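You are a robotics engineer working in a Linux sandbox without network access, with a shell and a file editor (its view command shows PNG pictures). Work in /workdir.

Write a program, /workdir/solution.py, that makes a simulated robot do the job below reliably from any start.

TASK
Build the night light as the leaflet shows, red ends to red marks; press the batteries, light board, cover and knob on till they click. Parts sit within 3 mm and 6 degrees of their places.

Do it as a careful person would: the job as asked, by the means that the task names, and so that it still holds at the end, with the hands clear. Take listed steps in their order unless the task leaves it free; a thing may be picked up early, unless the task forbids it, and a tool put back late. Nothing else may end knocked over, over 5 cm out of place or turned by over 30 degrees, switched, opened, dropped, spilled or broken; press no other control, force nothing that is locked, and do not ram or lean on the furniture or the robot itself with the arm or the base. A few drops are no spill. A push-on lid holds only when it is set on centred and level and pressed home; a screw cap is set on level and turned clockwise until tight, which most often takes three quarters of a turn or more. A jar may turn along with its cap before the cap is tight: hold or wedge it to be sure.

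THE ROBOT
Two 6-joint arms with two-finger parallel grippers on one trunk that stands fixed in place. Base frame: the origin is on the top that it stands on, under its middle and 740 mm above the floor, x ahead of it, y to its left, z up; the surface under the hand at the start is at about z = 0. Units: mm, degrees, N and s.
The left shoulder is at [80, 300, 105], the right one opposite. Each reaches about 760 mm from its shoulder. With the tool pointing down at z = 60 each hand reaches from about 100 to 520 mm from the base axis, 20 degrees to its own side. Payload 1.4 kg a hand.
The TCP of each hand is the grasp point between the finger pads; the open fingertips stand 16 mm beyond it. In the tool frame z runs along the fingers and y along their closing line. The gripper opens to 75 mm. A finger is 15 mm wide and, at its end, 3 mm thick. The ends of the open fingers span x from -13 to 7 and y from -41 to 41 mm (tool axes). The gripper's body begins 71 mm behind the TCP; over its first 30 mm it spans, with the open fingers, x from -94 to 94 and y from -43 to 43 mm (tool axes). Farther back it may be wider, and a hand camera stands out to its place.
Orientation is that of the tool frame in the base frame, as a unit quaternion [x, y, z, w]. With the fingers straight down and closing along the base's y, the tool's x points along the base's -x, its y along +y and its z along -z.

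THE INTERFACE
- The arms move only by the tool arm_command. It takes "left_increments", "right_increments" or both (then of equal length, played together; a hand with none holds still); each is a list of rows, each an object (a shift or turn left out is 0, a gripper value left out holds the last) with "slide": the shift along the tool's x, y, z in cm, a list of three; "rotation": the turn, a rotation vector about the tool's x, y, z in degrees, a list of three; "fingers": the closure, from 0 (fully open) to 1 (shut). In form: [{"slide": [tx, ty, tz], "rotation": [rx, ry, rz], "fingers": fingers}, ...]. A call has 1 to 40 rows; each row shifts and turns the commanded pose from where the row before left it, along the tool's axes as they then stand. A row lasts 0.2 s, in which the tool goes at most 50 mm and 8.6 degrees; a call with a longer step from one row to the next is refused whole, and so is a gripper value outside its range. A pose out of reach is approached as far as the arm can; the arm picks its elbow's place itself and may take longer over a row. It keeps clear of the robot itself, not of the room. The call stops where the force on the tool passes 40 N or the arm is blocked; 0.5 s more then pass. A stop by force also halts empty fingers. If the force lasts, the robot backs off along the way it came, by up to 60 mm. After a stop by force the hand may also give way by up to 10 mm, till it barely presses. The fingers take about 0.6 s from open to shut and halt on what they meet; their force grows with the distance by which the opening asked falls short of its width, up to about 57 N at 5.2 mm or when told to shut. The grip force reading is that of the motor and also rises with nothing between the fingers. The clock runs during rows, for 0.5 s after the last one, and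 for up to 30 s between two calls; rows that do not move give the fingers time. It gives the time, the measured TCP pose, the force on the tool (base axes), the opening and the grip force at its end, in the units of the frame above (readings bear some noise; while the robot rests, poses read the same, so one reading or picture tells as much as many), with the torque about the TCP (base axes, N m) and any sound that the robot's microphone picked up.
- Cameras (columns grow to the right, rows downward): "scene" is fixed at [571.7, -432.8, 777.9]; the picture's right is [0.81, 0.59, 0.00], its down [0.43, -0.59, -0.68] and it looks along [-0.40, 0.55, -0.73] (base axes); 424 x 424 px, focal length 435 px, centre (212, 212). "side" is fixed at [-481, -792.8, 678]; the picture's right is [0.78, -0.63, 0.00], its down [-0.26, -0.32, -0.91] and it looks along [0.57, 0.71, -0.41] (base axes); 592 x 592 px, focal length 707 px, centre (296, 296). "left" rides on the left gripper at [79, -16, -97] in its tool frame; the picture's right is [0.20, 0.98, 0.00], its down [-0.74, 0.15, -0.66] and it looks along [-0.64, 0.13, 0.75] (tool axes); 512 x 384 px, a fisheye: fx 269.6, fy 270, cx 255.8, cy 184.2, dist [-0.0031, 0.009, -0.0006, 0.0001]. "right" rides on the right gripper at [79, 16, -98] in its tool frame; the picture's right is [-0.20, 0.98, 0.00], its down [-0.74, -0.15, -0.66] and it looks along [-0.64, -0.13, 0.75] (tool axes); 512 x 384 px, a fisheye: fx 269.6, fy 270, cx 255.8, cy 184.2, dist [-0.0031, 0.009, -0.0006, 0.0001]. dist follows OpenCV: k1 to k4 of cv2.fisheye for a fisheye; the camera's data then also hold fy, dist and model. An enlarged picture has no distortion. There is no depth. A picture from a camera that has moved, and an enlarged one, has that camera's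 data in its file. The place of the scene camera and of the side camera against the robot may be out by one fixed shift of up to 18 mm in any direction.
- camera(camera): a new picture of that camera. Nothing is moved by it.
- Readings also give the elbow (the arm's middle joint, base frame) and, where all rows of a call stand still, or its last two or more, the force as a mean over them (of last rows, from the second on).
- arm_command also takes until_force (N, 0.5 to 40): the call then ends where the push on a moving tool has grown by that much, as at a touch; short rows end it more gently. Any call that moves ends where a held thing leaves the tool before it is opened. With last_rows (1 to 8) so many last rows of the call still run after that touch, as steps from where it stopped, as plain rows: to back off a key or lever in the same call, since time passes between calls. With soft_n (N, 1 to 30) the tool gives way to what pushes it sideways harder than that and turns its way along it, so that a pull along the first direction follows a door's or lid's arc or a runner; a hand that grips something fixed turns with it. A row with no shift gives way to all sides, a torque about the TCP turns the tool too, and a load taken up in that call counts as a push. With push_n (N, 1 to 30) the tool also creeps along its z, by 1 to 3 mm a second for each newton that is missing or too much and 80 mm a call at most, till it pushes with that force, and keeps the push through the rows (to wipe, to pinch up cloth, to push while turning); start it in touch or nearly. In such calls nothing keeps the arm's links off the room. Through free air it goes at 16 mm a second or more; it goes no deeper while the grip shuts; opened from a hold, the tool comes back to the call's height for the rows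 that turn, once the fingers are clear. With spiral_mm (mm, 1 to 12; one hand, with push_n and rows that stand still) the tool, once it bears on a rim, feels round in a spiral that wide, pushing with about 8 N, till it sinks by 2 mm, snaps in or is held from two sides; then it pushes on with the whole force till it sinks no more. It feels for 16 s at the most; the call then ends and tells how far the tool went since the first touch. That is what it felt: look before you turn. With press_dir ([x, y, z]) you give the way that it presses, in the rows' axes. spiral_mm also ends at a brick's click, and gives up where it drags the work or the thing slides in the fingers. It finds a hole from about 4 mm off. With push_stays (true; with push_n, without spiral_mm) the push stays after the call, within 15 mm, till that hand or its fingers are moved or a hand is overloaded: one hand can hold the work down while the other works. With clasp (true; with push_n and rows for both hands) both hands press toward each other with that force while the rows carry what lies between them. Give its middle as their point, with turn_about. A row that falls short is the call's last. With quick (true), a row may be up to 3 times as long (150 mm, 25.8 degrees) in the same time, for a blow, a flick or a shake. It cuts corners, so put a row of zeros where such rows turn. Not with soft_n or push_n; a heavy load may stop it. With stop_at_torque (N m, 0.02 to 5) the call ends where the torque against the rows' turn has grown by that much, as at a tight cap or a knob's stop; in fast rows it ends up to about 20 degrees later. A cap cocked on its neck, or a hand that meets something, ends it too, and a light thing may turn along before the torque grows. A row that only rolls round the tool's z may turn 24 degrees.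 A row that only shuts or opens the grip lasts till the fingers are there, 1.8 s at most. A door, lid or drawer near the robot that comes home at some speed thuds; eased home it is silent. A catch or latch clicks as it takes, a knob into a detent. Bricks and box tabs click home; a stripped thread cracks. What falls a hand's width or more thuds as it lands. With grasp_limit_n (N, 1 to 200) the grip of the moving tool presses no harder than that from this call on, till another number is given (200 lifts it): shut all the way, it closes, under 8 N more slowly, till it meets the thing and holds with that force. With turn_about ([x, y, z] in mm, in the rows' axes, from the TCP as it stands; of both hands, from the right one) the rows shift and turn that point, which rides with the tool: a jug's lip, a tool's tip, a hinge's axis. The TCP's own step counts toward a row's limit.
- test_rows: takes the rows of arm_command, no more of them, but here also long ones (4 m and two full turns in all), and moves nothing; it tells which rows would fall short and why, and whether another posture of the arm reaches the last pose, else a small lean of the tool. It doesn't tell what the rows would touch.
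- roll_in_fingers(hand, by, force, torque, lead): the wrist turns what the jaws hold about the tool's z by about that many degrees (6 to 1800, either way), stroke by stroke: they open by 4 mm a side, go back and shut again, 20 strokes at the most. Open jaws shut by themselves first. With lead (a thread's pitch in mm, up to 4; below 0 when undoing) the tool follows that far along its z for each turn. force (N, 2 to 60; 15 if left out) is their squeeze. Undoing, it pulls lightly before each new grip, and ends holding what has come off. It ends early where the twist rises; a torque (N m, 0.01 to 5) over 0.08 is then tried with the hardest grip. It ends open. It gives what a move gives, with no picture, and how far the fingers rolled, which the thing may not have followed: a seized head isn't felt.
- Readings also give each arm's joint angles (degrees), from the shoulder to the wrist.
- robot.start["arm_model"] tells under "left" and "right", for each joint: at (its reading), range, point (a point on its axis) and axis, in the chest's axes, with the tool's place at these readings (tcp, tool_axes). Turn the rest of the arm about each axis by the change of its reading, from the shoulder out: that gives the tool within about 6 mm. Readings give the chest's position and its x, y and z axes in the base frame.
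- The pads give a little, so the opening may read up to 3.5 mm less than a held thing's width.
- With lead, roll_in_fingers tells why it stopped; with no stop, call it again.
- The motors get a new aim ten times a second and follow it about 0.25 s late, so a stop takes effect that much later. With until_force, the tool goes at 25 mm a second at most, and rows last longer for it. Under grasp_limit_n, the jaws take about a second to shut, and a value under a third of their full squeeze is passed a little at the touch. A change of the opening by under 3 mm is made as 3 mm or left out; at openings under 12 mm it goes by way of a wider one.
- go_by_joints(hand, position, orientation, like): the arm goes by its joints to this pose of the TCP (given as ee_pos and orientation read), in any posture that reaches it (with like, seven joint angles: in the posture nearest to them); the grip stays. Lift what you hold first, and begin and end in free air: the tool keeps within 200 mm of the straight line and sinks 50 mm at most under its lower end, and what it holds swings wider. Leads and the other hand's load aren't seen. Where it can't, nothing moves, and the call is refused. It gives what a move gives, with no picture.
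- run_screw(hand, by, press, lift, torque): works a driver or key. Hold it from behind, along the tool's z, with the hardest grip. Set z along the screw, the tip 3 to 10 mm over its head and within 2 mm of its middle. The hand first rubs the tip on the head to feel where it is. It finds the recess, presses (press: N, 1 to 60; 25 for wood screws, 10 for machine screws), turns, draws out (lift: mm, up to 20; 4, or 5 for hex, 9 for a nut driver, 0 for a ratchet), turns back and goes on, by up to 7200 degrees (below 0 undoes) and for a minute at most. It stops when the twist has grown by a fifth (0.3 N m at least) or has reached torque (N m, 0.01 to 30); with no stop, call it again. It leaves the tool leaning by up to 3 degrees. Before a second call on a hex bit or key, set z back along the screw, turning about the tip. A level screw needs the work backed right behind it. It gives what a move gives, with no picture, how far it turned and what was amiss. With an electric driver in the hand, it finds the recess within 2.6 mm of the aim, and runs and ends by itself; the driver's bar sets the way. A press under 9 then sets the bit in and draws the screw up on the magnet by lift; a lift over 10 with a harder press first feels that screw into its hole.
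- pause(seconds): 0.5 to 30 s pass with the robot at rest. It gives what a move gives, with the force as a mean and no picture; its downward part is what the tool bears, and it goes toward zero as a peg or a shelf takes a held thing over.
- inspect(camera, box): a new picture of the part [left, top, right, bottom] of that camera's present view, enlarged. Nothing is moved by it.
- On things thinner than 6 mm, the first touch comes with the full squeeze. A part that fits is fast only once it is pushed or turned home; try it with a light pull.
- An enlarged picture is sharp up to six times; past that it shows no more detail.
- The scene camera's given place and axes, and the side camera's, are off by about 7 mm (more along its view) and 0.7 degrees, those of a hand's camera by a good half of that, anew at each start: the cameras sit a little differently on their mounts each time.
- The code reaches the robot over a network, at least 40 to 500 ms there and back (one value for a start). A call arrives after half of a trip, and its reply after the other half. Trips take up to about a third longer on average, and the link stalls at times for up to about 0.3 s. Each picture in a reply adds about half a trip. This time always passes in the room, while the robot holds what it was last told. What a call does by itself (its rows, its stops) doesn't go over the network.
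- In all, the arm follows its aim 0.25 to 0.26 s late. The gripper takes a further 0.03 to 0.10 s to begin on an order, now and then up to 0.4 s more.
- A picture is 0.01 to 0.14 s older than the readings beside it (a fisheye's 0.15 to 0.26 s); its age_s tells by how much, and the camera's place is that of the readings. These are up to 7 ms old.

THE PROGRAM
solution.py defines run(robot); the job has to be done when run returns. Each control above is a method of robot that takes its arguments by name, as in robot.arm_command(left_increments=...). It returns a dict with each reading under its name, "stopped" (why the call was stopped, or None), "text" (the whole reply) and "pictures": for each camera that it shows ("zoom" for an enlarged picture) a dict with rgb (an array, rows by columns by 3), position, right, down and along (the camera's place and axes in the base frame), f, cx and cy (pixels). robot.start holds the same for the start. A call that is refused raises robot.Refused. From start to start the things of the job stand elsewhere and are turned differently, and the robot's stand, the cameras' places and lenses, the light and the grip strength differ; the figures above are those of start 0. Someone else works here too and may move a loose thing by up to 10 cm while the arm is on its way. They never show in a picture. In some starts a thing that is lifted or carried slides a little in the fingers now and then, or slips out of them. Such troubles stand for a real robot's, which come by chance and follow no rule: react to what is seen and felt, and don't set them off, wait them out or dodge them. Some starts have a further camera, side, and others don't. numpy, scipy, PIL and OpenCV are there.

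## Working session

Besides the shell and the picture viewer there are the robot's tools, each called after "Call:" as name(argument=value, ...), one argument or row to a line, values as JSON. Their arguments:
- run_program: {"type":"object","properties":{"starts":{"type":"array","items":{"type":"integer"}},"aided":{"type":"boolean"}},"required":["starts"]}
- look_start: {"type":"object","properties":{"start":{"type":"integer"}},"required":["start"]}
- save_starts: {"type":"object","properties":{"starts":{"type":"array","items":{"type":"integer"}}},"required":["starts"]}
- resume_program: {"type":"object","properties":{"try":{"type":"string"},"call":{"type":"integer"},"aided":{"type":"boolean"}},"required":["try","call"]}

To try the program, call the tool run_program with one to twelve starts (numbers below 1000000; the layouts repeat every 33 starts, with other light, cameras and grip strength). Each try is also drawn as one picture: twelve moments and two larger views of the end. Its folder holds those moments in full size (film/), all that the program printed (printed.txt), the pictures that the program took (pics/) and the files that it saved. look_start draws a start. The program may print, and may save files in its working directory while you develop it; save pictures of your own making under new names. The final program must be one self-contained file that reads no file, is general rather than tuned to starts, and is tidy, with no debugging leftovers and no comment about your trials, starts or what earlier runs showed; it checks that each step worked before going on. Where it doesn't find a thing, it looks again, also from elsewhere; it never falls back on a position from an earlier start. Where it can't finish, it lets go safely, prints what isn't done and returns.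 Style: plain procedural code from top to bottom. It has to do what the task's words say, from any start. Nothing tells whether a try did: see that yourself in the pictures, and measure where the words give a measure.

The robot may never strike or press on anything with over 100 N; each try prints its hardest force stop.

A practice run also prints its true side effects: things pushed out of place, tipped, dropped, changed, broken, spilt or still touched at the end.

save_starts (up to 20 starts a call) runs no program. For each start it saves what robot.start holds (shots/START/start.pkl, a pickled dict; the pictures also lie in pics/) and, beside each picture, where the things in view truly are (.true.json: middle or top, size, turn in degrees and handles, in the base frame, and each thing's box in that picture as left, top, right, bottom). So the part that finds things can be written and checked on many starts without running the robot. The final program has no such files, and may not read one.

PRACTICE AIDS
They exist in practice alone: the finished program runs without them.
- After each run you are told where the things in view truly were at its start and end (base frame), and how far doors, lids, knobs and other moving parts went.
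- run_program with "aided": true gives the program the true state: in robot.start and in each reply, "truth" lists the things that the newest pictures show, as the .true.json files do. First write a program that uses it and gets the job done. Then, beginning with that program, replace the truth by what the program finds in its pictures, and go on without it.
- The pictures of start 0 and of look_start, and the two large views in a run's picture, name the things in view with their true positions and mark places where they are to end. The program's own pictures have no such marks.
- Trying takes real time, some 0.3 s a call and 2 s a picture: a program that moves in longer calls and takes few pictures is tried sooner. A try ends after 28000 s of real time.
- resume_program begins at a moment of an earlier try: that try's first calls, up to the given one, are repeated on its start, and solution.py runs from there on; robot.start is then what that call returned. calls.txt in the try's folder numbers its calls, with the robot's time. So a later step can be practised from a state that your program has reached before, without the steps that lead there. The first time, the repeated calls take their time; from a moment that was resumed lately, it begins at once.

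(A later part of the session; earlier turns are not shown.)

```bash
cd /workdir && ls && wc -l lib/*.py solution.py && md5sum /tmp/final_055.py && cat lib/58_search.py
```

```text
__pycache__
armpic.py
body_fit.py
build.sh
calib_fit.py
calib_fit2.py
calib_views.py
calls.py
chk.py
colstat.py
dev.py
devlib
ed.py
fallen.py
find_test.py
fing.py
fit_base0.py
fit_base1.py
fit_cover.py
fit_finger.py
fit_panels.py
flow_test.py
fric.py
grip0.py
held_test.py
kinerr.py
lag.py
layouts.py
leaf.py
leaf2.py
lean_test.py
lib
lib.py
lint.py
looks.py
measure.py
mont.py
moved_test.py
panel_eval.py
pics
plan_dbg.py
plan_test.py
pole.py
reach_map.py
regress.py
route_dbg.py
runs
said.py
shots
solution.py
src
start0
stiff.py
t.py
t2.py
test_leaf.py
tries.py
truth.py
truth_table.py
v
vis_eval.py
walls.py
   155 lib/10_geometry.py
   175 lib/20_models.py
   259 lib/30_vision.py
    78 lib/35_leaflet.py
   159 lib/40_belief.py
   167 lib/50_room.py
   141 lib/55_motion.py
   197 lib/57_looking.py
   309 lib/58_search.py
   178 lib/60_grips.py
   467 lib/70_handling.py
    56 lib/90_run.py
  2403 solution.py
  4744 total
dbd5caa1dff263d97da8ca1d7b3f560f  /tmp/final_055.py
# ---------------------------------------------------------------- finding things

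# What gives a thing away from afar: the colours of a patch, its middle in the thing's frame, and its size.
MARKS = {"base": (("dark",), (0, 0, 16), 32), "cover": (("wood",), (0, 0, 32), 32), "rack": (("brown",), (0, 0, 10), 32),
         "rest": (("brown",), (0, 0, 3), 20), **{name: (("cell",), (-7, 0, 0), 6) for name in BATTERIES},
         "board": (("red",), (-33, 0, 14), 6), "knob": (("dark",), (0, 0, 10), 7)}

# Spots all over the table, and their distances from each arm.
GROUND = box(np.arange(-160, 801, 40), np.arange(-840, 841, 40), (0,))
FROM_FOOT = {hand: length(GROUND[:, :2] - FOOT[hand][:2, 3]) for hand in SIDE}


def mark_of(job, name):
    """The rack shows by the panels in it, best by the two in its middle."""
    for panels in (("hill", "mountain"), ("mountain",), ("sun",)):
        if name == "rack" and all(anchor_of(job, panel)[0] == name for panel in panels):
            return [PANELS[panel] for panel in panels], np.mean([apply(RACKED[panel][1], (0, 3, 40)) for panel in panels], 0), 32
    return MARKS[name]


def mask_known(job, hand, pic, without=()):
    """Mark the pixels that show the robot or a known thing, so that nothing is sought there."""
    camera, arm = camera_pose(job, hand), job["arms"][hand]
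    uv = np.stack(np.meshgrid(*(np.arange(0, n, 4) + 1.5 for n in pic["size"])), -1)
    directions = rays(pic, uv).reshape(-1, 3)
    scene = [pic["hand"]] + [(BULK[name], inv(camera) @ T) for name, T in thing_poses(job).items() if name not in without]
    scene += [(PLATE, inv(camera) @ FOOT[h] @ shift(z=-105)) for h in SIDE]
    scene += [(BULK[arm["holds"]], inv(arm["mount"]) @ arm["grip"])] if arm["holds"] else []
    hidden = colours_along(scene, directions)[1] >= 0
    upper, outer = body_balls(job, hand, arm["q"], np.zeros((0, 4)))
    balls = np.vstack([robot_balls(job, hand), upper, outer[2:]])
    centres = apply(inv(camera), balls[:, :3])
    hidden |= (directions @ centres.T > np.sqrt(np.maximum(np.sum(centres ** 2, 1) - (0.85 * balls[:, 3]) ** 2, 0))).any(1)
    hidden |= directions[:, 2] < 0.55
    hidden = cv2.dilate(hidden.reshape(uv.shape[:2]).astype(np.float32), np.ones((3, 3)))
    pic["open"] = 1 - cv2.resize(hidden, pic["rgb"].shape[1::-1], interpolation=cv2.INTER_NEAREST)


def overview(job, hand):
    """The whole view of a hand's camera."""
    pic = prepare(job["robot"].camera(camera=hand)["pictures"][hand], job["arms"][hand]["tone"])
    pic["hand"] = model_of(hand_solids(job["arms"][hand]["opening"])), inv(job["arms"][hand]["mount"])
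    return pic


def marks_in(job, hand, pic, name):
    """Where the picture shows something like a thing's mark, were the thing standing on the table; clearest first."""
    (colours, middle, size), camera = mark_of(job, name), camera_pose(job, hand)
    cell = max(2.5, size / 4)
    x, y = np.meshgrid(np.arange(-180, 820, cell), np.arange(-860, 860, cell))
    points = np.stack([x, y, 0 * x + height_of(job, name) + middle[2]], -1)
    uv = project(pic, apply(inv(camera), points))
    seen = inside(pic, uv) * sample(pic["open"], uv)
    like = seen * sample(sum(colour_map(pic, NAMES.index(colour), 1) for colour in colours), uv)
    near, far = (cv2.GaussianBlur(like, (0, 0), blur) / (cv2.GaussianBlur(seen, (0, 0), blur) + 0.1)
                 for blur in (size / cell, 2.5 * size / cell))
    clear = (near - far) * (length(points - camera[:3, 3]) < 800)
    peaks = (clear == cv2.dilate(clear, np.ones((7, 7)))) & (clear > 0.06)
    return points[peaks][np.argsort(-clear[peaks])]


def match_marks(job, hand, pic, name, points, turns):
    """Try a thing, turned in these ways, with its mark at each point: the best score and the poses in order, best point first."""
    (_, middle, size), camera = mark_of(job, name), camera_pose(job, hand)
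    model, others, matched = whole(job, name), in_sight(job, hand, pic, [name]), []
    turns = turns @ shift(*-np.array(middle))
    for point in points:
        reach = (4 + 0.6 * size) * pic["f"] / length(point - camera[:3, 3])
        scores, poses = zip(*(match_colours(pic, model, T, others, reach) for T in inv(camera) @ shift(*point) @ turns))
        lines = apply(np.array(poses), [middle])[:, 0] @ camera[:3, :3].T
        places = camera[:3, 3] + lines * (point[2] - camera[2, 3]) / lines[:, 2:]
        matched.append((max(scores), (shift(*places.T) @ turns)[np.argsort(scores)[::-1]]))
    return sorted(matched, key=lambda match: -match[0])


def height_of(job, name):
    """How high the origin of a loose thing's frame is over the table."""
    return 7.4 if name in BATTERIES else PLACES[name][1][2, 3] if name == "cover" and "base" in job["fitted"] else 0.0


def lying_doubt(name, mm, degrees, fallen=False):
    """Covariance of a thing that has fallen anyhow, or else lies on the table; even there a battery's end may be propped up."""
    if fallen:
        return spread(mm, (0.2 if name in BATTERIES else degrees, degrees, 0.1 if name == "knob" else degrees))
    if name in BATTERIES:
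        return spread((mm, mm, 1.2), (0.2, 3, degrees))
    return spread((mm, mm, 0.3), (0.25, 0.25, 0.1 if name == "knob" else degrees))


def make_out(job, hand, name, guesses, fallen=False):
    """Take a closer look at what may be a thing at one of these poses. Tells whether it is; then it is known from now on."""
    model, back = whole(job, name), inv(camera_pose(job, hand))
    pic = zoom(job, hand, apply(back @ guesses[0], model["points"]), 14)
    others, fits = in_sight(job, hand, pic, [name]), []
    corners = apply(back @ guesses[0], BULK[name]["points"])
    hidden = colours_along(others, corners / length(corners)[:, None])[0] < length(corners) - 30
    if np.mean(inside(pic, project(pic, corners)) & ~hidden) < (0.5 if name in PANELS else 0.8):
        return False
    for guess in guesses:
        expect(job, name, guess, lying_doubt(name, 8, 6, fallen))
        T, slopes = predict(job, hand, name, job["state"])
        fit = fit_near(pic, model, T, slopes @ job["doubt"] @ slopes.T, others)
        fits.append({**fit, "match": match_colours(pic, model, fit["pose"], others, 2)[0], "guess": guess})
    fit = allow_for_leans(job, name, pic, max(fits, key=lambda fit: fit["share"] * fit["match"]), others)
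    expect(job, name, fit["guess"], lying_doubt(name, 60, 30, fallen))
    found = sighted(fit) and (fit["share"] > 0.7 or name == "rack") and fit["match"] > 0.2 and believe(job, hand, name, fit)
    TRACE(job, "found %.2f %s" % (fit["match"], found), model, pic, back @ fit["guess"], fit, others, name)
    if found:
        job["known ground"] = np.vstack([job["known ground"], thing_pose(job, name)[:2, 3]])
    else:
        forget(job, name)
    return found


def skin_of(name):
    """Points spread evenly over a part's surface, the ways that they face, and their colours."""
    model, found = MODELS[name], []
    low, high = model["points"].min(0), model["points"].max(0)
    counts = np.maximum((high - low) / np.sqrt((high - low) @ np.roll(high - low, 1) / 200), 1).round().astype(int)
    for way in np.vstack([np.eye(3), -np.eye(3)]):
        eye = (low + high) / 2 + 2000 * way
        lines = box(*(np.linspace(a, b, 2 * n + 1)[1::2] for a, b, n in zip(low, high, np.where(way, 1, counts)))) - eye
        lines /= length(lines)[:, None]
        distance, solid = cast_rays(model, shift(*-eye), lines)
        found += [(eye + d * line, way, model["colour"][k]) for d, line, k in zip(distance, lines, solid) if k >= 0]
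    return map(np.array, zip(*found))


def spot_fallen(job, hand, pic, name):
    """Poses, however tilted and on top of whatever, at which a part explains what the known things do not; best first."""
    camera, random, corners = camera_pose(job, hand), job["random"], BULK[name]["points"]
    mask_known(job, hand, pic, [other for other in MODELS if other != "leaflet"])
    grid = np.stack(np.meshgrid(*(np.arange(0, n, 2) for n in pic["size"])), -1)
    scene = in_sight(job, hand, pic, [name])
    depth, _, known = (v.reshape(grid.shape[:2]) for v in colours_along(scene, rays(pic, grid).reshape(-1, 3)))
    depth = np.minimum(depth, 2000).astype(np.float32)
    explained = np.max([colour_map(pic, c, 1)[::2, ::2] * cv2.dilate(np.float32(known == c), np.ones((5, 5)))
                        for c in np.unique(known)], 0)
    room, (points, ways, colours) = surroundings(job, hand), skin_of(name)
    room["planes"][room["planes"][:, Z] < -0.9, 3] -= 1000
    kinds, kind = np.unique(np.where(colours == NAMES.index("white"), NAMES.index("metal"), colours), return_inverse=True)
    evidence = np.array([(colour_map(pic, c, 1)[::2, ::2] - explained) * pic["open"][::2, ::2] for c in kinds])

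    def scores(poses):
        P = apply(inv(camera) @ poses, points)
        uv, far, ends = project(pic, P), length(P), apply(poses, corners)
        afloat = np.minimum(ends[..., 2], outside(room, ends)).min(1)
        at_rest = ramp(afloat, -22, -2) * ramp(afloat, 80, 3) * np.abs(poses[:, 2, :3]).max(1)
        facing = np.maximum(-np.sum(P * (ways @ np.swapaxes(poses[:, :3, :3], 1, 2) @ camera[:3, :3]), -1), 0) / far
        shown = inside(pic, uv, 2) & (sample(depth, uv / 2) > far - 6)
        agreement = sample(np.vstack(evidence), uv / 2 + np.outer(kind, (0, len(grid))))
        return np.mean(shown * agreement * facing * (300 / far) ** 2, 1) * at_rest

    weights, count = np.maximum([cv2.blur(layer, (3, 3)) for layer in evidence], 0).astype(float) ** 3, 4000
    if weights.sum() < 4:
        return []
    layers, rows, columns = np.unravel_index(random.choice(weights.size, count, p=weights.ravel() / weights.sum()), weights.shape)
    held = points[np.argmax((kind == layers[:, None]) + random.random((count, len(points))), 1)]
    poses = random_turns(random, random.uniform(0, 1, count) * random.choice((0, 40, 100), count))
    poses = poses @ turn(X, 90 * (name in PANELS)) @ shift(*-held.T)
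    heights = random.choice((0, 0, 6, 19, 42), count) - apply(poses, corners)[..., 2].min(1)
    lines = rays(pic, grid[rows, columns]) @ camera[:3, :3].T
    poses = shift(*(camera[:3, 3] + lines * ((heights - camera[2, 3]) / np.minimum(lines[:, 2], -0.05))[:, None]).T) @ poses
    first, middle, found = scores(poses), shift(*points.mean(0)), []
    for _ in range(6):
        best = poses[np.argsort(-first)[:4]]
        first[length(gap(best[0] @ middle, poses @ middle)) < 45] = -1
        for n in range(12):
            steps = nudge(random.normal(0, 1, (150, 6)) * np.repeat((7, 9), 3) * 0.8 ** n)
            best = np.vstack([best[:1], best[random.integers(len(best), size=150)] @ middle @ steps @ inv(middle)])
            best = best[np.argsort(-scores(best))[:8]]
        found.append((scores(best)[0], best[0]))
    SAY(job, '  fallen', name, [(round(float(s), 3), T[:3, 3].round()) for s, T in found])
    return [T for score, T in sorted(found, key=lambda match: -match[0]) if score > 0.01]


def see_fallen(job, hand, pic, name):
    """Find a fallen part in a hand's picture, and make sure of its pose from elsewhere."""
    ends = np.eye(4), shift(z=17) @ turn(X, 180) if name == "knob" else turn(Z, 180)
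    guesses = [T @ end for T in spot_fallen(job, hand, pic, name) for end in ends]
    if guesses and make_out(job, hand, name, guesses, True):
        if not any(look_at(job, hand, name) for _ in range(2)):
            forget(job, name)


def see_standing(job, hand, pic, name):
    """Find a thing on the table in a hand's picture.

    Gives for each spot of the ground how well it shows, and how much it looks like the thing."""
    mask_known(job, hand, pic, ["rest"])
    local, size = apply(inv(camera_pose(job, hand)), GROUND), 10 + MARKS[name][2]
    uv = project(pic, local)
    shown = inside(pic, uv, size) * sample(cv2.erode(pic["open"], np.ones((size, size))), uv[None])[0]
    hints = np.zeros(len(GROUND))
    count, yaws, near_by = (12, [0], [0]) if name == "knob" else (4, np.arange(0, 360, 15), (0, -12, 12, 180, 168, 192))
    for score, poses in match_marks(job, hand, pic, name, marks_in(job, hand, pic, name)[:count], turn(Z, yaws))[:2]:
        SAY(job, '  mark', name, poses[0][:2, 3], '%.2f' % score)
        if score > 0.09 and make_out(job, hand, name, poses[0] @ turn(Z, near_by)):
            break
        hints = np.maximum(hints, ramp(score, 0.1, 0.7) * around(poses[0][:3, 3], 60))
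    return shown * ramp(length(local), 800, 500), hints


def see_leaflet(job, hand, pic):
    """Find the leaflet in a hand's picture, or make its place more certain."""
    mask_known(job, hand, pic, ["leaflet"])
    camera = camera_pose(job, hand)
    if "leaflet" in job["anchors"]:
        T, score = refine_leaflet(pic, inv(camera) @ thing_pose(job, "leaflet"), 18.0, 5.0, job["random"])
    else:
        T, score = spot_leaflet(pic, camera, job["random"])
    SAY(job, '  leaflet', hand, '%.2f' % score, (camera @ T)[:3, 3])
    if score < 0.65:
        return False
    if "leaflet" not in job["anchors"]:
        place_leaflet(job, camera @ T)
    return believe(job, hand, "leaflet", {"pose": T, "step": np.zeros(6), "noise": spread(6, 1.5)})


def place_leaflet(job, T):
    expect(job, "leaflet", shift(*T[:2, 3]) @ turn(Z, np.degrees(np.arctan2(T[1, 0], T[0, 0]))), lying_doubt("leaflet", 25, 4))
    job["known ground"] = np.vstack([job["known ground"], T[:2, 3]])


def find_leaflet(job):
    """Try the fixed cameras for the leaflet."""
    for camera in ("scene", "side"):
        if camera in job["robot"].start["pictures"] and "leaflet" not in job["anchors"]:
            pic = prepare(job["robot"].camera(camera=camera)["pictures"][camera])
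            T, score = spot_leaflet(pic, pic["camera"], job["random"])
            SAY(job, '  leaflet', camera, '%.2f' % score, (pic["camera"] @ T)[:3, 3])
            if score > 0.65:
                place_leaflet(job, pic["camera"] @ T)


def around(spot, radius):
    """Weights for the ground that fall off from a spot."""
    return np.exp(-0.5 * (length(GROUND[:, :2] - spot[:2]) / radius) ** 2)


def likely_ground(job):
    """Weights for where things may lie: within reach, and in front of the leaflet."""
    weights = ramp(np.minimum(*FROM_FOOT.values()), 760, 450) * ramp(GROUND[:, 0], -200, 100)
    if "leaflet" in job["anchors"]:
        leaflet = thing_pose(job, "leaflet")
        x, y, _ = apply(inv(leaflet), GROUND).T
        weights *= (0.03 + around(apply(leaflet, (0, -330, 0)), 280)) * ((np.abs(x) > 220) | (y < -110))
    return weights + 1e-6


def search(job, names, last_seen=None, looks=30):
    """Look over the table from place after place till the things are found. Tells whether they were."""
    weights = {name: likely_ground(job) * (1 if last_seen is None else 0.003 + around(last_seen, 80)) for name in names}
    lures = dict.fromkeys(names, 1)
    for _ in range(looks):
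        missing = [name for name in names if name not in job["anchors"]]
        if not missing:
            break
        wanted = sum(lures[name] * weights[name] / np.sum(lures[name] * weights[name]) for name in missing)
        hand = max(SIDE, key=lambda h: wanted @ ramp(FROM_FOOT[h], 750, 300) * job["random"].uniform(0.6, 1))
        park(job, OTHER[hand])
        aimed = choose_view(job, hand, GROUND, wanted, 400 if last_seen is None else 300)
        if aimed is None:
            continue
        renew_left_over(job, hand)
        pic = overview(job, hand)
        for name in missing:
            weights[name] *= 1 - 0.4 * aimed
            if name == "leaflet":
                see_leaflet(job, hand, pic)
            elif name in MARKS:
                shown, hints = see_standing(job, hand, pic, name)
                weights[name] *= 1 - 0.8 * shown
                lures[name] = np.maximum(lures[name], 1 + 7 * hints)
            if name in PLACES and name in job["last seen"] and name not in job["anchors"]:
                see_fallen(job, hand, pic, name)
    return all(name in job["anchors"] for name in names)


def look_at(job, hand, name, distance=230):
    """Go to another place from which the hand's camera shows a known thing, and observe it."""
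    points, eye = MODELS[name]["points"], camera_pose(job, hand)[:3, 3]
    corners = apply(thing_pose(job, name), box(*zip(points.min(0), points.max(0))))

    def favour(eyes):
        return ramp(length(eyes - eye), 40, 140) * (0.02 + unhidden(job, name, eyes) ** 2)

    if choose_view(job, hand, corners, np.ones(8), distance, favour) is None:
        return False
    if name == "leaflet":
        renew_left_over(job, hand)
        return see_leaflet(job, hand, overview(job, hand))
    return observe(job, hand, name)


def nearer_hand(T):
    return "left" if T[1, 3] > 0 else "right"


def survey(job):
    """Find all the things on the table."""
    find_leaflet(job)
    if not search(job, ["leaflet"]):
        raise Trouble("the leaflet was not found")
    search(job, [name for name in MARKS if name != "rest"])
    search(job, ["rest"], looks=4)
    any(look_at(job, nearer_hand(thing_pose(job, "leaflet")), "leaflet", 450) for _ in range(3))
```

```bash
cd /workdir && cat lib/70_handling.py
```

```text
# ---------------------------------------------------------------- handling the parts

# How far over its seat a part first meets what it goes onto, and how far over it it rests until it is pressed.
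RIM = {**{name: 13 for name in BATTERIES}, "board": 4, "cover": 17, "knob": 12, **{name: 13.5 for name in PANELS}}
REST = {**{name: 5 for name in BATTERIES}, "board": 2, "cover": 1.5, "knob": 2, **{name: 0 for name in PANELS}}

# Where a part is aimed against its place, attempt after attempt.
ASIDES = ((0, 0), (0, 0), (0, 1.3), (0, -1.3), (1.5, 0.7), (-1.5, -0.7))


def ways_in(name):
    """The ways by which a part can come down: poses against its place, and the force with which it bears at each.

    Of a panel's tab one corner goes in first and is drawn to the slot's end, so that the other cannot miss."""
    if name not in PANELS:
        return [(shift(z=(RIM[name] + 2.5, REST[name] - 3)), None)]
    x, z, tilt, sideways, down = np.array([(-6, 21, 6, 0, 0), (-6, 11.5, 6, 0, 0), (0.5, 11, 6, 0, 0.1), (0.5, 11, 6, 0.8, 0.3),
                                           (0.5, 6.5, 2, 0.8, 0.4), (0, -1, 0, 0, 1.5)]).T
    ways = [(shift(way * x, 0, z) @ turn(Y, way * tilt), np.c_[way * sideways, 0 * x, -down]) for way in (1, -1)]
    return ways + [(shift(z=(16.5, 6.5, -1)), np.outer((0, 0.4, 1.5), -UP))]


def joints_for(job, hand, tool):
    return true_joints(arm_errors(job, hand), tool, hand)


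def from_arms(T):
    return min(length((foot - T)[:2, 3]) for foot in FOOT.values())


def go(job, hand, tool, opening=None):
    """Travel to a true pose of the tool."""
    q = joints_for(job, hand, tool)
    if joint_room(q) < 0 or not (park(job, OTHER[hand]) and travel(job, hand, q, opening)):
        raise Setback("the " + hand + " hand found no way")


def look_again(job, hand, name):
    """Look for a thing from elsewhere. If it is not there, it counts as lost."""
    anchor = anchor_of(job, name)[0]
    if not look_at(job, hand, anchor):
        lose(job, anchor)
        raise Setback("the " + anchor + " is not where it was")


def approach(job, hand, name, hover, opening=None):
    """Bring the hand to the pose that hover() gives, and look at the thing from there."""
    go(job, hand, hover(), opening)
    if not observe(job, hand, name):
        look_again(job, hand, name)
        go(job, hand, hover(), opening)
    miss = gap(tool_pose(job, hand), hover())
    if length(miss[:3]) > 12 or length(miss[3:]) > 8:
        raise Setback("the " + name + " has moved")
    if length(miss[:3]) > 4:
        glide(job, hand, hover())
        observe(job, hand, name)


def make_sure(job, hand, name, tool):
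    """Look at a thing from afar first, if its place against the hand is known too roughly to go near it."""
    _, slopes = predict(job, hand, name, job["state"], joints_for(job, hand, tool))
    if np.trace((slopes @ job["doubt"] @ slopes.T)[:3, :3]) > 6 ** 2:
        park(job, OTHER[hand])
        look_again(job, hand, name)


def grasp(job, name, pick):
    """Bring the fingers round a part and shut them on it."""
    hand, grip, anchor = pick["hand"], pick["grip"], anchor_of(job, name)[0]
    arm, opening = job["arms"][hand], min(75, grip["width"] + PLAY["take"] + 2)

    def tool_at(out):
        return shift(*out * pick["out"] + pick["lift"] * UP) @ thing_pose(job, name) @ pick["turn"] @ grip["tool"]

    arm["tried"].append(tool_at(0))
    if name in PANELS and grip["width"] < 10:
        q, room = joints_for(job, hand, np.array([tool_at(0), tool_at(RISE[name])])), surroundings(job, hand, name, parked=True)
        opening += 12 * (clearance(job, hand, q, hand_balls(hand, opening + 18)[:48], room).min() > 0)
    make_sure(job, hand, anchor, tool_at(0))
    approach(job, hand, anchor, lambda: tool_at(RISE[name]), opening)
    if joint_room(joints_for(job, hand, tool_at(0))) < 0:
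        raise Setback("the " + name + " is out of this hand's reach")
    glide(job, hand, tool_at(0), 6)
    settle(job, hand, tool_at(0), 1.2, tries=3)
    if length(gap(tool_pose(job, hand), tool_at(0))[:3]) < 4:
        set_fingers(job, hand, 0)
    SAY(job, 'closed', name, arm["opening"], gap(tool_pose(job, hand), tool_at(0)))
    if not max(grip["width"] - 4, 2) < arm["opening"] < grip["width"] + 5:
        set_fingers(job, hand, opening)
        glide(job, hand, tool_at(RISE[name]), 6)
        lose(job, name)
        raise Setback("the fingers missed the " + name)
    arm.update(holds=name, width=grip["width"], meant=inv(grip["tool"]), fits=grip["fits"], attempts=3 * pick["direct"])
    arm["grip"] = between_pads(inv(tool_pose(job, hand)) @ thing_pose(job, name) @ pick["turn"], arm["meant"])


def touch(job, name, guide, spot):
    """Set the shut fingertips down on a part at the pose that spot() gives, steering by the thing guide. Gives the hand."""
    pick = best_pick(job, name, spot(), dict.fromkeys(SIDE, np.zeros(len(TOUCHES))), TOUCHES)
    hand = pick["hand"]
    SAY(job, '===== touch', name, hand, 'score %.0f' % pick["score"], gap(DOWN, pick["turn"] @ pick["grip"]["tool"])[3:])
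    if pick["score"] < UNFIT / 2:
        lose(job, name)
        raise Setback("no hand can get at the " + name)

    def tool_at(height):
        return shift(z=height) @ spot() @ pick["turn"] @ pick["grip"]["tool"]

    job["arms"][hand]["tried"].append(tool_at(0))
    make_sure(job, hand, guide, tool_at(0))
    approach(job, hand, guide, lambda: tool_at(RISE[name]), 6)
    glide(job, hand, tool_at(10), 5)
    observe(job, hand, guide)
    settle(job, hand, tool_at(10), 1.0, TIPS)
    glide(job, hand, tool_at(-1), 2, free=False)
    return hand


def draw_out(job, name, fit_scores):
    """Drag a flat part, with the fingertips on its top, to where it can be taken better."""
    def corners():
        return apply(thing_pose(job, name), BULK[name]["points"])

    def merit(move):
        T, points = move @ thing_pose(job, name), apply(move, corners())
        q = joints_for(job, hand, shift(*np.outer(move[:3, 3], (0.3, 0.6, 1))) @ tool)
        free = min(outside(room, points).min(), length(points[:, :2]).min() - 55, joint_room(q).min(),
                   clearance(job, hand, q, hand_balls(hand, 6), room).min() + 2)
        return max(best_pick(job, name, T, fit_scores)["score"], -300) - abs(from_arms(T) - 300) / 2 if free > 0 else UNFIT + free

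    hand = touch(job, name, name, lambda: shift(*corners().mean(0)[:2], corners()[:, 2].max()))
    room, tool = surroundings(job, hand, name), tool_pose(job, hand)
    move = max([shift(*turn(Z, heading)[:3, X] * far) for heading in range(0, 360, 30) for far in (45, 85)], key=merit)
    SAY(job, 'drag', move[:2, 3], merit(move))
    glide(job, hand, move @ tool, 4, free=False, bias=yielding(job, hand, -4 * UP, TIPS))
    glide(job, hand, shift(z=RISE[name]) @ tool_pose(job, hand), 5, free=False)
    expect(job, name, move @ thing_pose(job, name), lying_doubt(name, 15, 10))
    confirm(job, hand, name)


def take(job, name):
    """Grasp a part where it lies and lift it. One that lies too far off or too hemmed in for a good grip is first drawn out."""
    T, fit_scores = thing_pose(job, name), rate_place(job, name)
    pick = best_pick(job, name, T, fit_scores)
    SAY(job, '=====', name, pick["hand"], 'score %.0f' % pick["score"], pick["direct"], 'out', pick["grip"]["out"], 'pitch %.0f' % np.degrees(np.arccos(-pick["grip"]["tool"][:3, 2] @ pick["grip"]["out"])))
    KEEP(job, 'pick ' + name)
    job.update(pressed=False, clicked=False)
    heights = apply(T, BULK[name]["points"])[:, 2]
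    flat = name not in (*BATTERIES, "knob") and heights.min() < 5 and heights.max() < (8 if name in PANELS else 48)
    if flat and pick["score"] < REGRIP[name] - (30 if from_arms(T) > 440 else 280):
        draw_out(job, name, fit_scores)
    elif pick["score"] < UNFIT / 2:
        lose(job, name)
        raise Setback("no hand can take the " + name + " as it seems to lie")
    else:
        grasp(job, name, pick)
        forget(job, name)
        glide(job, pick["hand"], shift(z=RISE[name]) @ tool_pose(job, pick["hand"]), 6)
        observe_held(job, pick["hand"])


def release(job, hand, way=UP):
    """Take the load off the part, open the fingers and draw them away."""
    arm = job["arms"][hand]
    glide(job, hand, tool_pose(job, hand), 2, free=False)
    away = shift(*np.outer(way, np.arange(0, RISE[arm["holds"]] + 11, 5.0))) @ tool_pose(job, hand)
    arm["holds"] = None
    set_fingers(job, hand, min(75, max(13, arm["width"] + 8)))
    glide(job, hand, away[max(np.flatnonzero(joint_room(joints_for(job, hand, away)) > 0), default=-3)], 8)


def lay_down(job, hand):
    """Lay the held part on the table, where it can be taken in a better way. It goes down by steps, to feel what may be there."""
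    arm = job["arms"][hand]
    name, (T, like) = arm["holds"], choose_halt(job, hand)
    if T is None:
        raise Setback("there is no spot to lay down the " + name)
    SAY(job, 'halt', name, T[:3, 3])

    def tool_at(height):
        return shift(z=height) @ T @ like @ inv(arm["grip"])

    heights = np.arange(55, 0, -10)
    heights = heights[(heights < RISE[name]) | (joint_room(joints_for(job, hand, tool_at(heights))) > 1)]
    go(job, hand, tool_at(heights[0]))
    observe_held(job, hand)
    settle(job, hand, tool_at(heights[0]), 2.5, tries=2)
    for height in heights[1:]:
        glide(job, hand, tool_at(height), 5, free=False)
        if height_over(job, hand, T) > height + like[2, 3] + 5:
            glide(job, hand, tool_at(heights[0]), 5, free=False)
            for other in job["anchors"].keys() & MARKS.keys():
                confirm(job, hand, other)
            raise Setback("something lies where the " + name + " was to go")
    glide(job, hand, tool_at(-3), 2, free=False)
    release(job, hand)
    expect(job, name, T, lying_doubt(name, 3, 4))
    observe(job, hand, name)


def hand_over(job, giver):
    """Pass the held panel to the other hand."""
    arm, taker = job["arms"][giver], OTHER[giver]
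    name, (joints, pick) = arm["holds"], choose_meeting(job, giver)
    if joints is None or not (park(job, taker) and travel(job, giver, joints)):
        raise Setback("the hands found no place to meet")
    SAY(job, '===== handover', name, taker, 'score %.0f' % pick["score"], pick["direct"], 'out', pick["grip"]["out"])
    observe_held(job, giver)
    expect(job, name, held_pose(job, giver), spread(5, 2))
    try:
        grasp(job, name, pick)
        release(job, giver, -tool_pose(job, giver)[:3, 2])
    finally:
        keeper = giver if arm["holds"] else taker
        expect(job, name, held_pose(job, keeper), spread(5, 2))
        park(job, OTHER[keeper])
        forget(job, name)
    observe_held(job, taker)


def press(job, hand, point):
    """Press down with a point of the tool, harder and harder, till there is a click."""
    arm, job["pressed"] = job["arms"][hand], True
    start = arm["aim"]
    for force in range(6, 42, 5):
        aim = start + yielding(job, hand, -force * UP, point)
        through = send(job, hand, np.vstack([np.linspace(arm["aim"], aim, 5)[1:]] + [aim] * 3))
        if job["clicked"] or not through or arm["force"][Z] > 30:
            break
    SAY(job, '  pressed', force, job["clicked"], arm["force"])
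    send(job, hand, np.linspace(arm["aim"], start, 9)[1:])


def look_past_cover(job, hand, hover):
    """The cover hides the base below it, so look at the base from either side first."""
    room, balls = surroundings(job, hand, parked=True), arm_balls(job, hand)
    sides = joints_for(job, hand, shift(z=10) @ hover @ shift(y=(105, -105)))
    sides = sides[(joint_room(sides) > 2) & (clearance(job, hand, sides, balls, room) > 8)]
    park(job, OTHER[hand])
    if not any([travel(job, hand, q) and observe(job, hand, "base") for q in sides]):
        look_again(job, hand, "base")


def height_over(job, hand, seat):
    """How high the held part is over the pose seat."""
    return (inv(seat) @ held_pose(job, hand))[2, 3]


def poke(job, name):
    """Push a battery that is wedged in its clips home with the fingertips; a grip on it might lift the base."""
    hand = touch(job, name, "base", lambda: place_of(job, name) @ shift(z=6.4))
    press(job, hand, TIPS)
    glide(job, hand, shift(z=RISE[name]) @ tool_pose(job, hand), 5, free=False)
    confirm(job, hand, name)


def push_on(job, hand, seat, steps):
    """Lower the held part to its seat and press it home. Tells whether it clicked; if not, it is lifted off again."""
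    arm = job["arms"][hand]
    name = arm["holds"]
    glide(job, hand, seat @ steps[-1] @ inv(arm["grip"]), 2, free=False)
    SAY(job, 'down', name, gap(seat, held_pose(job, hand)), arm["force"])
    if height_over(job, hand, seat) < REST[name] + 3 and not job["clicked"]:
        press(job, hand, arm["grip"][:3, 3])
        if name in BATTERIES and not job["clicked"]:
            release(job, hand)
            expect(job, name, shift(z=2) @ seat, lying_doubt(name, 4, 3, True))
            loosen(job, "base", 4, 3)
            confirm(job, hand, name)
            confirm(job, hand, "base")
            raise Setback("the " + name + " has not clicked")
    if not job["clicked"]:
        low = tool_pose(job, hand)
        glide(job, hand, shift(z=max(RIM[name] + 4 - height_over(job, hand, seat), 4)) @ low, 3, free=False)
        if job["clicked"]:
            glide(job, hand, low, 2, free=False)
    return job["clicked"]


def slot_in(job, hand, seat, steps, forces):
    """Lower the held panel into its slot, rocking it where it catches. Tells whether it is in; if not, it is lifted off again."""
    arm = job["arms"][hand]
    name, tab = arm["holds"], arm["grip"][:3, 3]
    rocking = [yielding(job, hand, seat[:3, :3] @ (0, across, -1.2), tab) for across in np.repeat((0, 0.5, -0.5, 1, -1, 0), 2)]
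    for step, force in zip(steps[1:], forces[1:]):
        goal = shift(z=min(height_over(job, hand, seat) - step[2, 3], 0)) @ seat @ step @ inv(arm["grip"])
        glide(job, hand, goal, 2, free=False, bias=yielding(job, hand, seat[:3, :3] @ force, tab))
        SAY(job, 'down', name, gap(seat, held_pose(job, hand))[:3], arm["force"])
        if height_over(job, hand, seat) > step[2, 3] + 2.8:
            send(job, hand, arm["aim"] + rocking)
            SAY(job, ' rocked', name, gap(seat, held_pose(job, hand))[:3], arm["force"])
        if height_over(job, hand, seat) > step[2, 3] + 3.5:
            break
    if height_over(job, hand, seat) < 7:
        return True
    glide(job, hand, shift(z=max(RIM[name] + 6 - height_over(job, hand, seat), 5)) @ tool_pose(job, hand), 3, free=False)
    return False


def insert(job, hand, holder, place):
    """Bring the held part to a place on the holder. Tells whether it sits there; then the hand has let go of it.

    A panel may lean on its way in, but it is left upright."""
    arm = job["arms"][hand]
    name, (score, like) = arm["holds"], rate_held(job, hand, thing_pose(job, holder) @ place, "fit")
    if score < UNFIT / 2:
        return False

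    def tool_at(offset):
        return thing_pose(job, holder) @ place @ offset @ like @ inv(arm["grip"])

    def merit(steps):
        q = joints_for(job, hand, tool_at(steps))
        free = clearance(job, hand, q, hand_balls(hand, arm["opening"])[30:], surroundings(job, hand))
        return min(joint_room(q).min(), free.min(), 8) + 2 * (len(steps) > 3) * (joint_room(q).min() > 0)

    hover = shift(z=RISE[name])
    arm["tried"].append(tool_at(np.eye(4)))
    make_sure(job, hand, holder, tool_at(hover))
    if name == "cover":
        look_past_cover(job, hand, tool_at(hover))
        go(job, hand, tool_at(hover))
    else:
        approach(job, hand, holder, lambda: tool_at(hover))
    ways, tried = ways_in(name), np.zeros(3)
    at_end = turn(Z, 180 * (like[X, X] < 0)) if name in PANELS else like
    for aside in ASIDES:
        observe_held(job, hand)
        k = np.argmax([merit(steps) - 1.5 * count for (steps, _), count in zip(ways, tried)])
        steps, forces = shift(*aside) @ ways[k][0], ways[k][1]
        tried[k] += 1
        if joint_room(joints_for(job, hand, tool_at(steps))).min() < -1:
            break
        glide(job, hand, tool_at(steps[0]), 5)
        if name != "cover":
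            observe(job, hand, holder)
        settle(job, hand, tool_at(steps[0]), 0.6, arm["grip"][:3, 3])
        SAY(job, 'try', name, holder, aside, k)
        seat, steps = thing_pose(job, holder) @ place, steps @ ([like] * (len(steps) - 1) + [at_end])
        if slot_in(job, hand, seat, steps, forces) if name in PANELS else push_on(job, hand, seat, steps):
            release(job, hand)
            mark_fitted(job, name, holder, place)
            return True
        loosen(job, holder, 0.7, 0.5)
    glide(job, hand, shift(z=RISE[name] - RIM[name]) @ tool_pose(job, hand), 5)
    return False


def regrip(job, hand):
    """Get out of a grip that does not serve: by way of the table, the rack or the other hand."""
    arm = job["arms"][hand]
    name, arm["attempts"] = arm["holds"], 0
    if name not in PANELS:
        lay_down(job, hand)
        return
    if arm["fits"] and "rack" in job["anchors"]:
        pick = best_pick(job, name, thing_pose(job, "rack") @ RACKED[name][1], rate_place(job, name))
        if pick["direct"] and insert(job, hand, *RACKED[name]):
            return
    hand_over(job, hand)


def let_go(job, hand):
    """Put down what the hand holds: on a free spot or in the rack, else gently on whatever is right below."""
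    arm = job["arms"][hand]
    name = arm["holds"]
    try:
        if name not in PANELS and PLACES[name][0] in thing_poses(job):
            lay_down(job, hand)
        elif name in PANELS and arm["fits"] and "rack" in job["anchors"]:
            insert(job, hand, *RACKED[name])
    except Setback as setback:
        print("While putting down:", setback)
    if arm["holds"]:
        lowest = apply(held_pose(job, hand), MODELS[name]["points"])[:, 2].min()
        glide(job, hand, shift(z=-lowest) @ tool_pose(job, hand), 4, free=False, until_force=8)
        release(job, hand)


def find_lost(job):
    """Search again for whatever has gone missing and is still needed."""
    held = [arm["holds"] for arm in job["arms"].values()]
    holders = [holder for holder, _ in (*job["fitted"].values(), *job["goals"].values())]
    needless = ["rest"] if "rack" in holders else ["rest", "rack"]
    for name in MODELS:
        if name not in (*job["anchors"], *job["fitted"], *held, *needless) and not search(job, [name], job["last seen"].get(name)):
            raise Trouble("the " + name + " was not found")


def confirm(job, hand, name):
    """See that a part is where it is taken to be, if need be from elsewhere. Gives the step from there to where it is seen."""
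    fit = observe(job, hand, name)
    for _ in range(3):
        fit = fit or look_at(job, hand, name)
    if not fit:
        lose(job, name)
        raise Setback("the " + name + " is not seen where it was left")
    return fit["miss"]


def carry_on(job, hand):
    """Fit the part that the hand holds, or, where this grip does not serve for that, change it."""
    arm = job["arms"][hand]
    name, arm["attempts"] = arm["holds"], arm["attempts"] - 1
    if arm["attempts"] >= 0 and insert(job, hand, *job["goals"][name]):
        confirm(job, hand, name)
    else:
        regrip(job, hand)


def fit_part(job, name):
    """Bring a part to its place. After a setback the next step follows from how things then stand."""
    for arm in job["arms"].values():
        arm["tried"] = []
    for _ in range(24):
        try:
            find_lost(job)
            hand = next((hand for hand, arm in job["arms"].items() if arm["holds"]), None)
            if at_place(job, name):
                return
            if hand:
                carry_on(job, hand)
            elif job["clicked"] and lies_at_place(job, name):
                mark_fitted(job, name, *job["goals"][name])
            elif job["pressed"] and name in BATTERIES and lies_at_place(job, name):
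                poke(job, name)
            else:
                take(job, name)
        except (Setback, job["robot"].Refused) as setback:
            print("Trying again:", setback)
            SAY(job, 'SETBACK', setback)
    raise Trouble("the " + name + " could not be fitted")


def panel_amiss(job):
    """Look over the finished lamp. Gives a panel that no longer sits right, or None. One that stays hidden is passed over."""
    hand = nearer_hand(thing_pose(job, "cover"))

    def shows(name):
        return unhidden(job, name, camera_pose(job, hand)[None, :3, 3]) > 0.6

    park(job, OTHER[hand])
    look_at(job, hand, "wave", 260)
    observe(job, hand, "cover")
    for name in PANELS:
        if not shows(name):
            look_at(job, hand, name)
        try:
            lean = confirm(job, hand, name)[3] if shows(name) else 0
            if abs(np.radians(lean)) * panel_top(name, 0) / 2 > 2.6:
                expect(job, name, thing_pose(job, name) @ turn(X, lean), spread(1, 1))
                raise Setback("the " + name + " leans")
        except Setback as setback:
            print("Trying again:", setback)
            return name
    return None


def make_room(job, name):
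    """Put the panels behind this one back into the rack, so that the fingers can get at it."""
    for other in list(PANELS)[:list(PANELS).index(name):-1]:
        job["goals"][other] = RACKED[other]
        fit_part(job, other)
        job["goals"][other] = PLACES[other]
```

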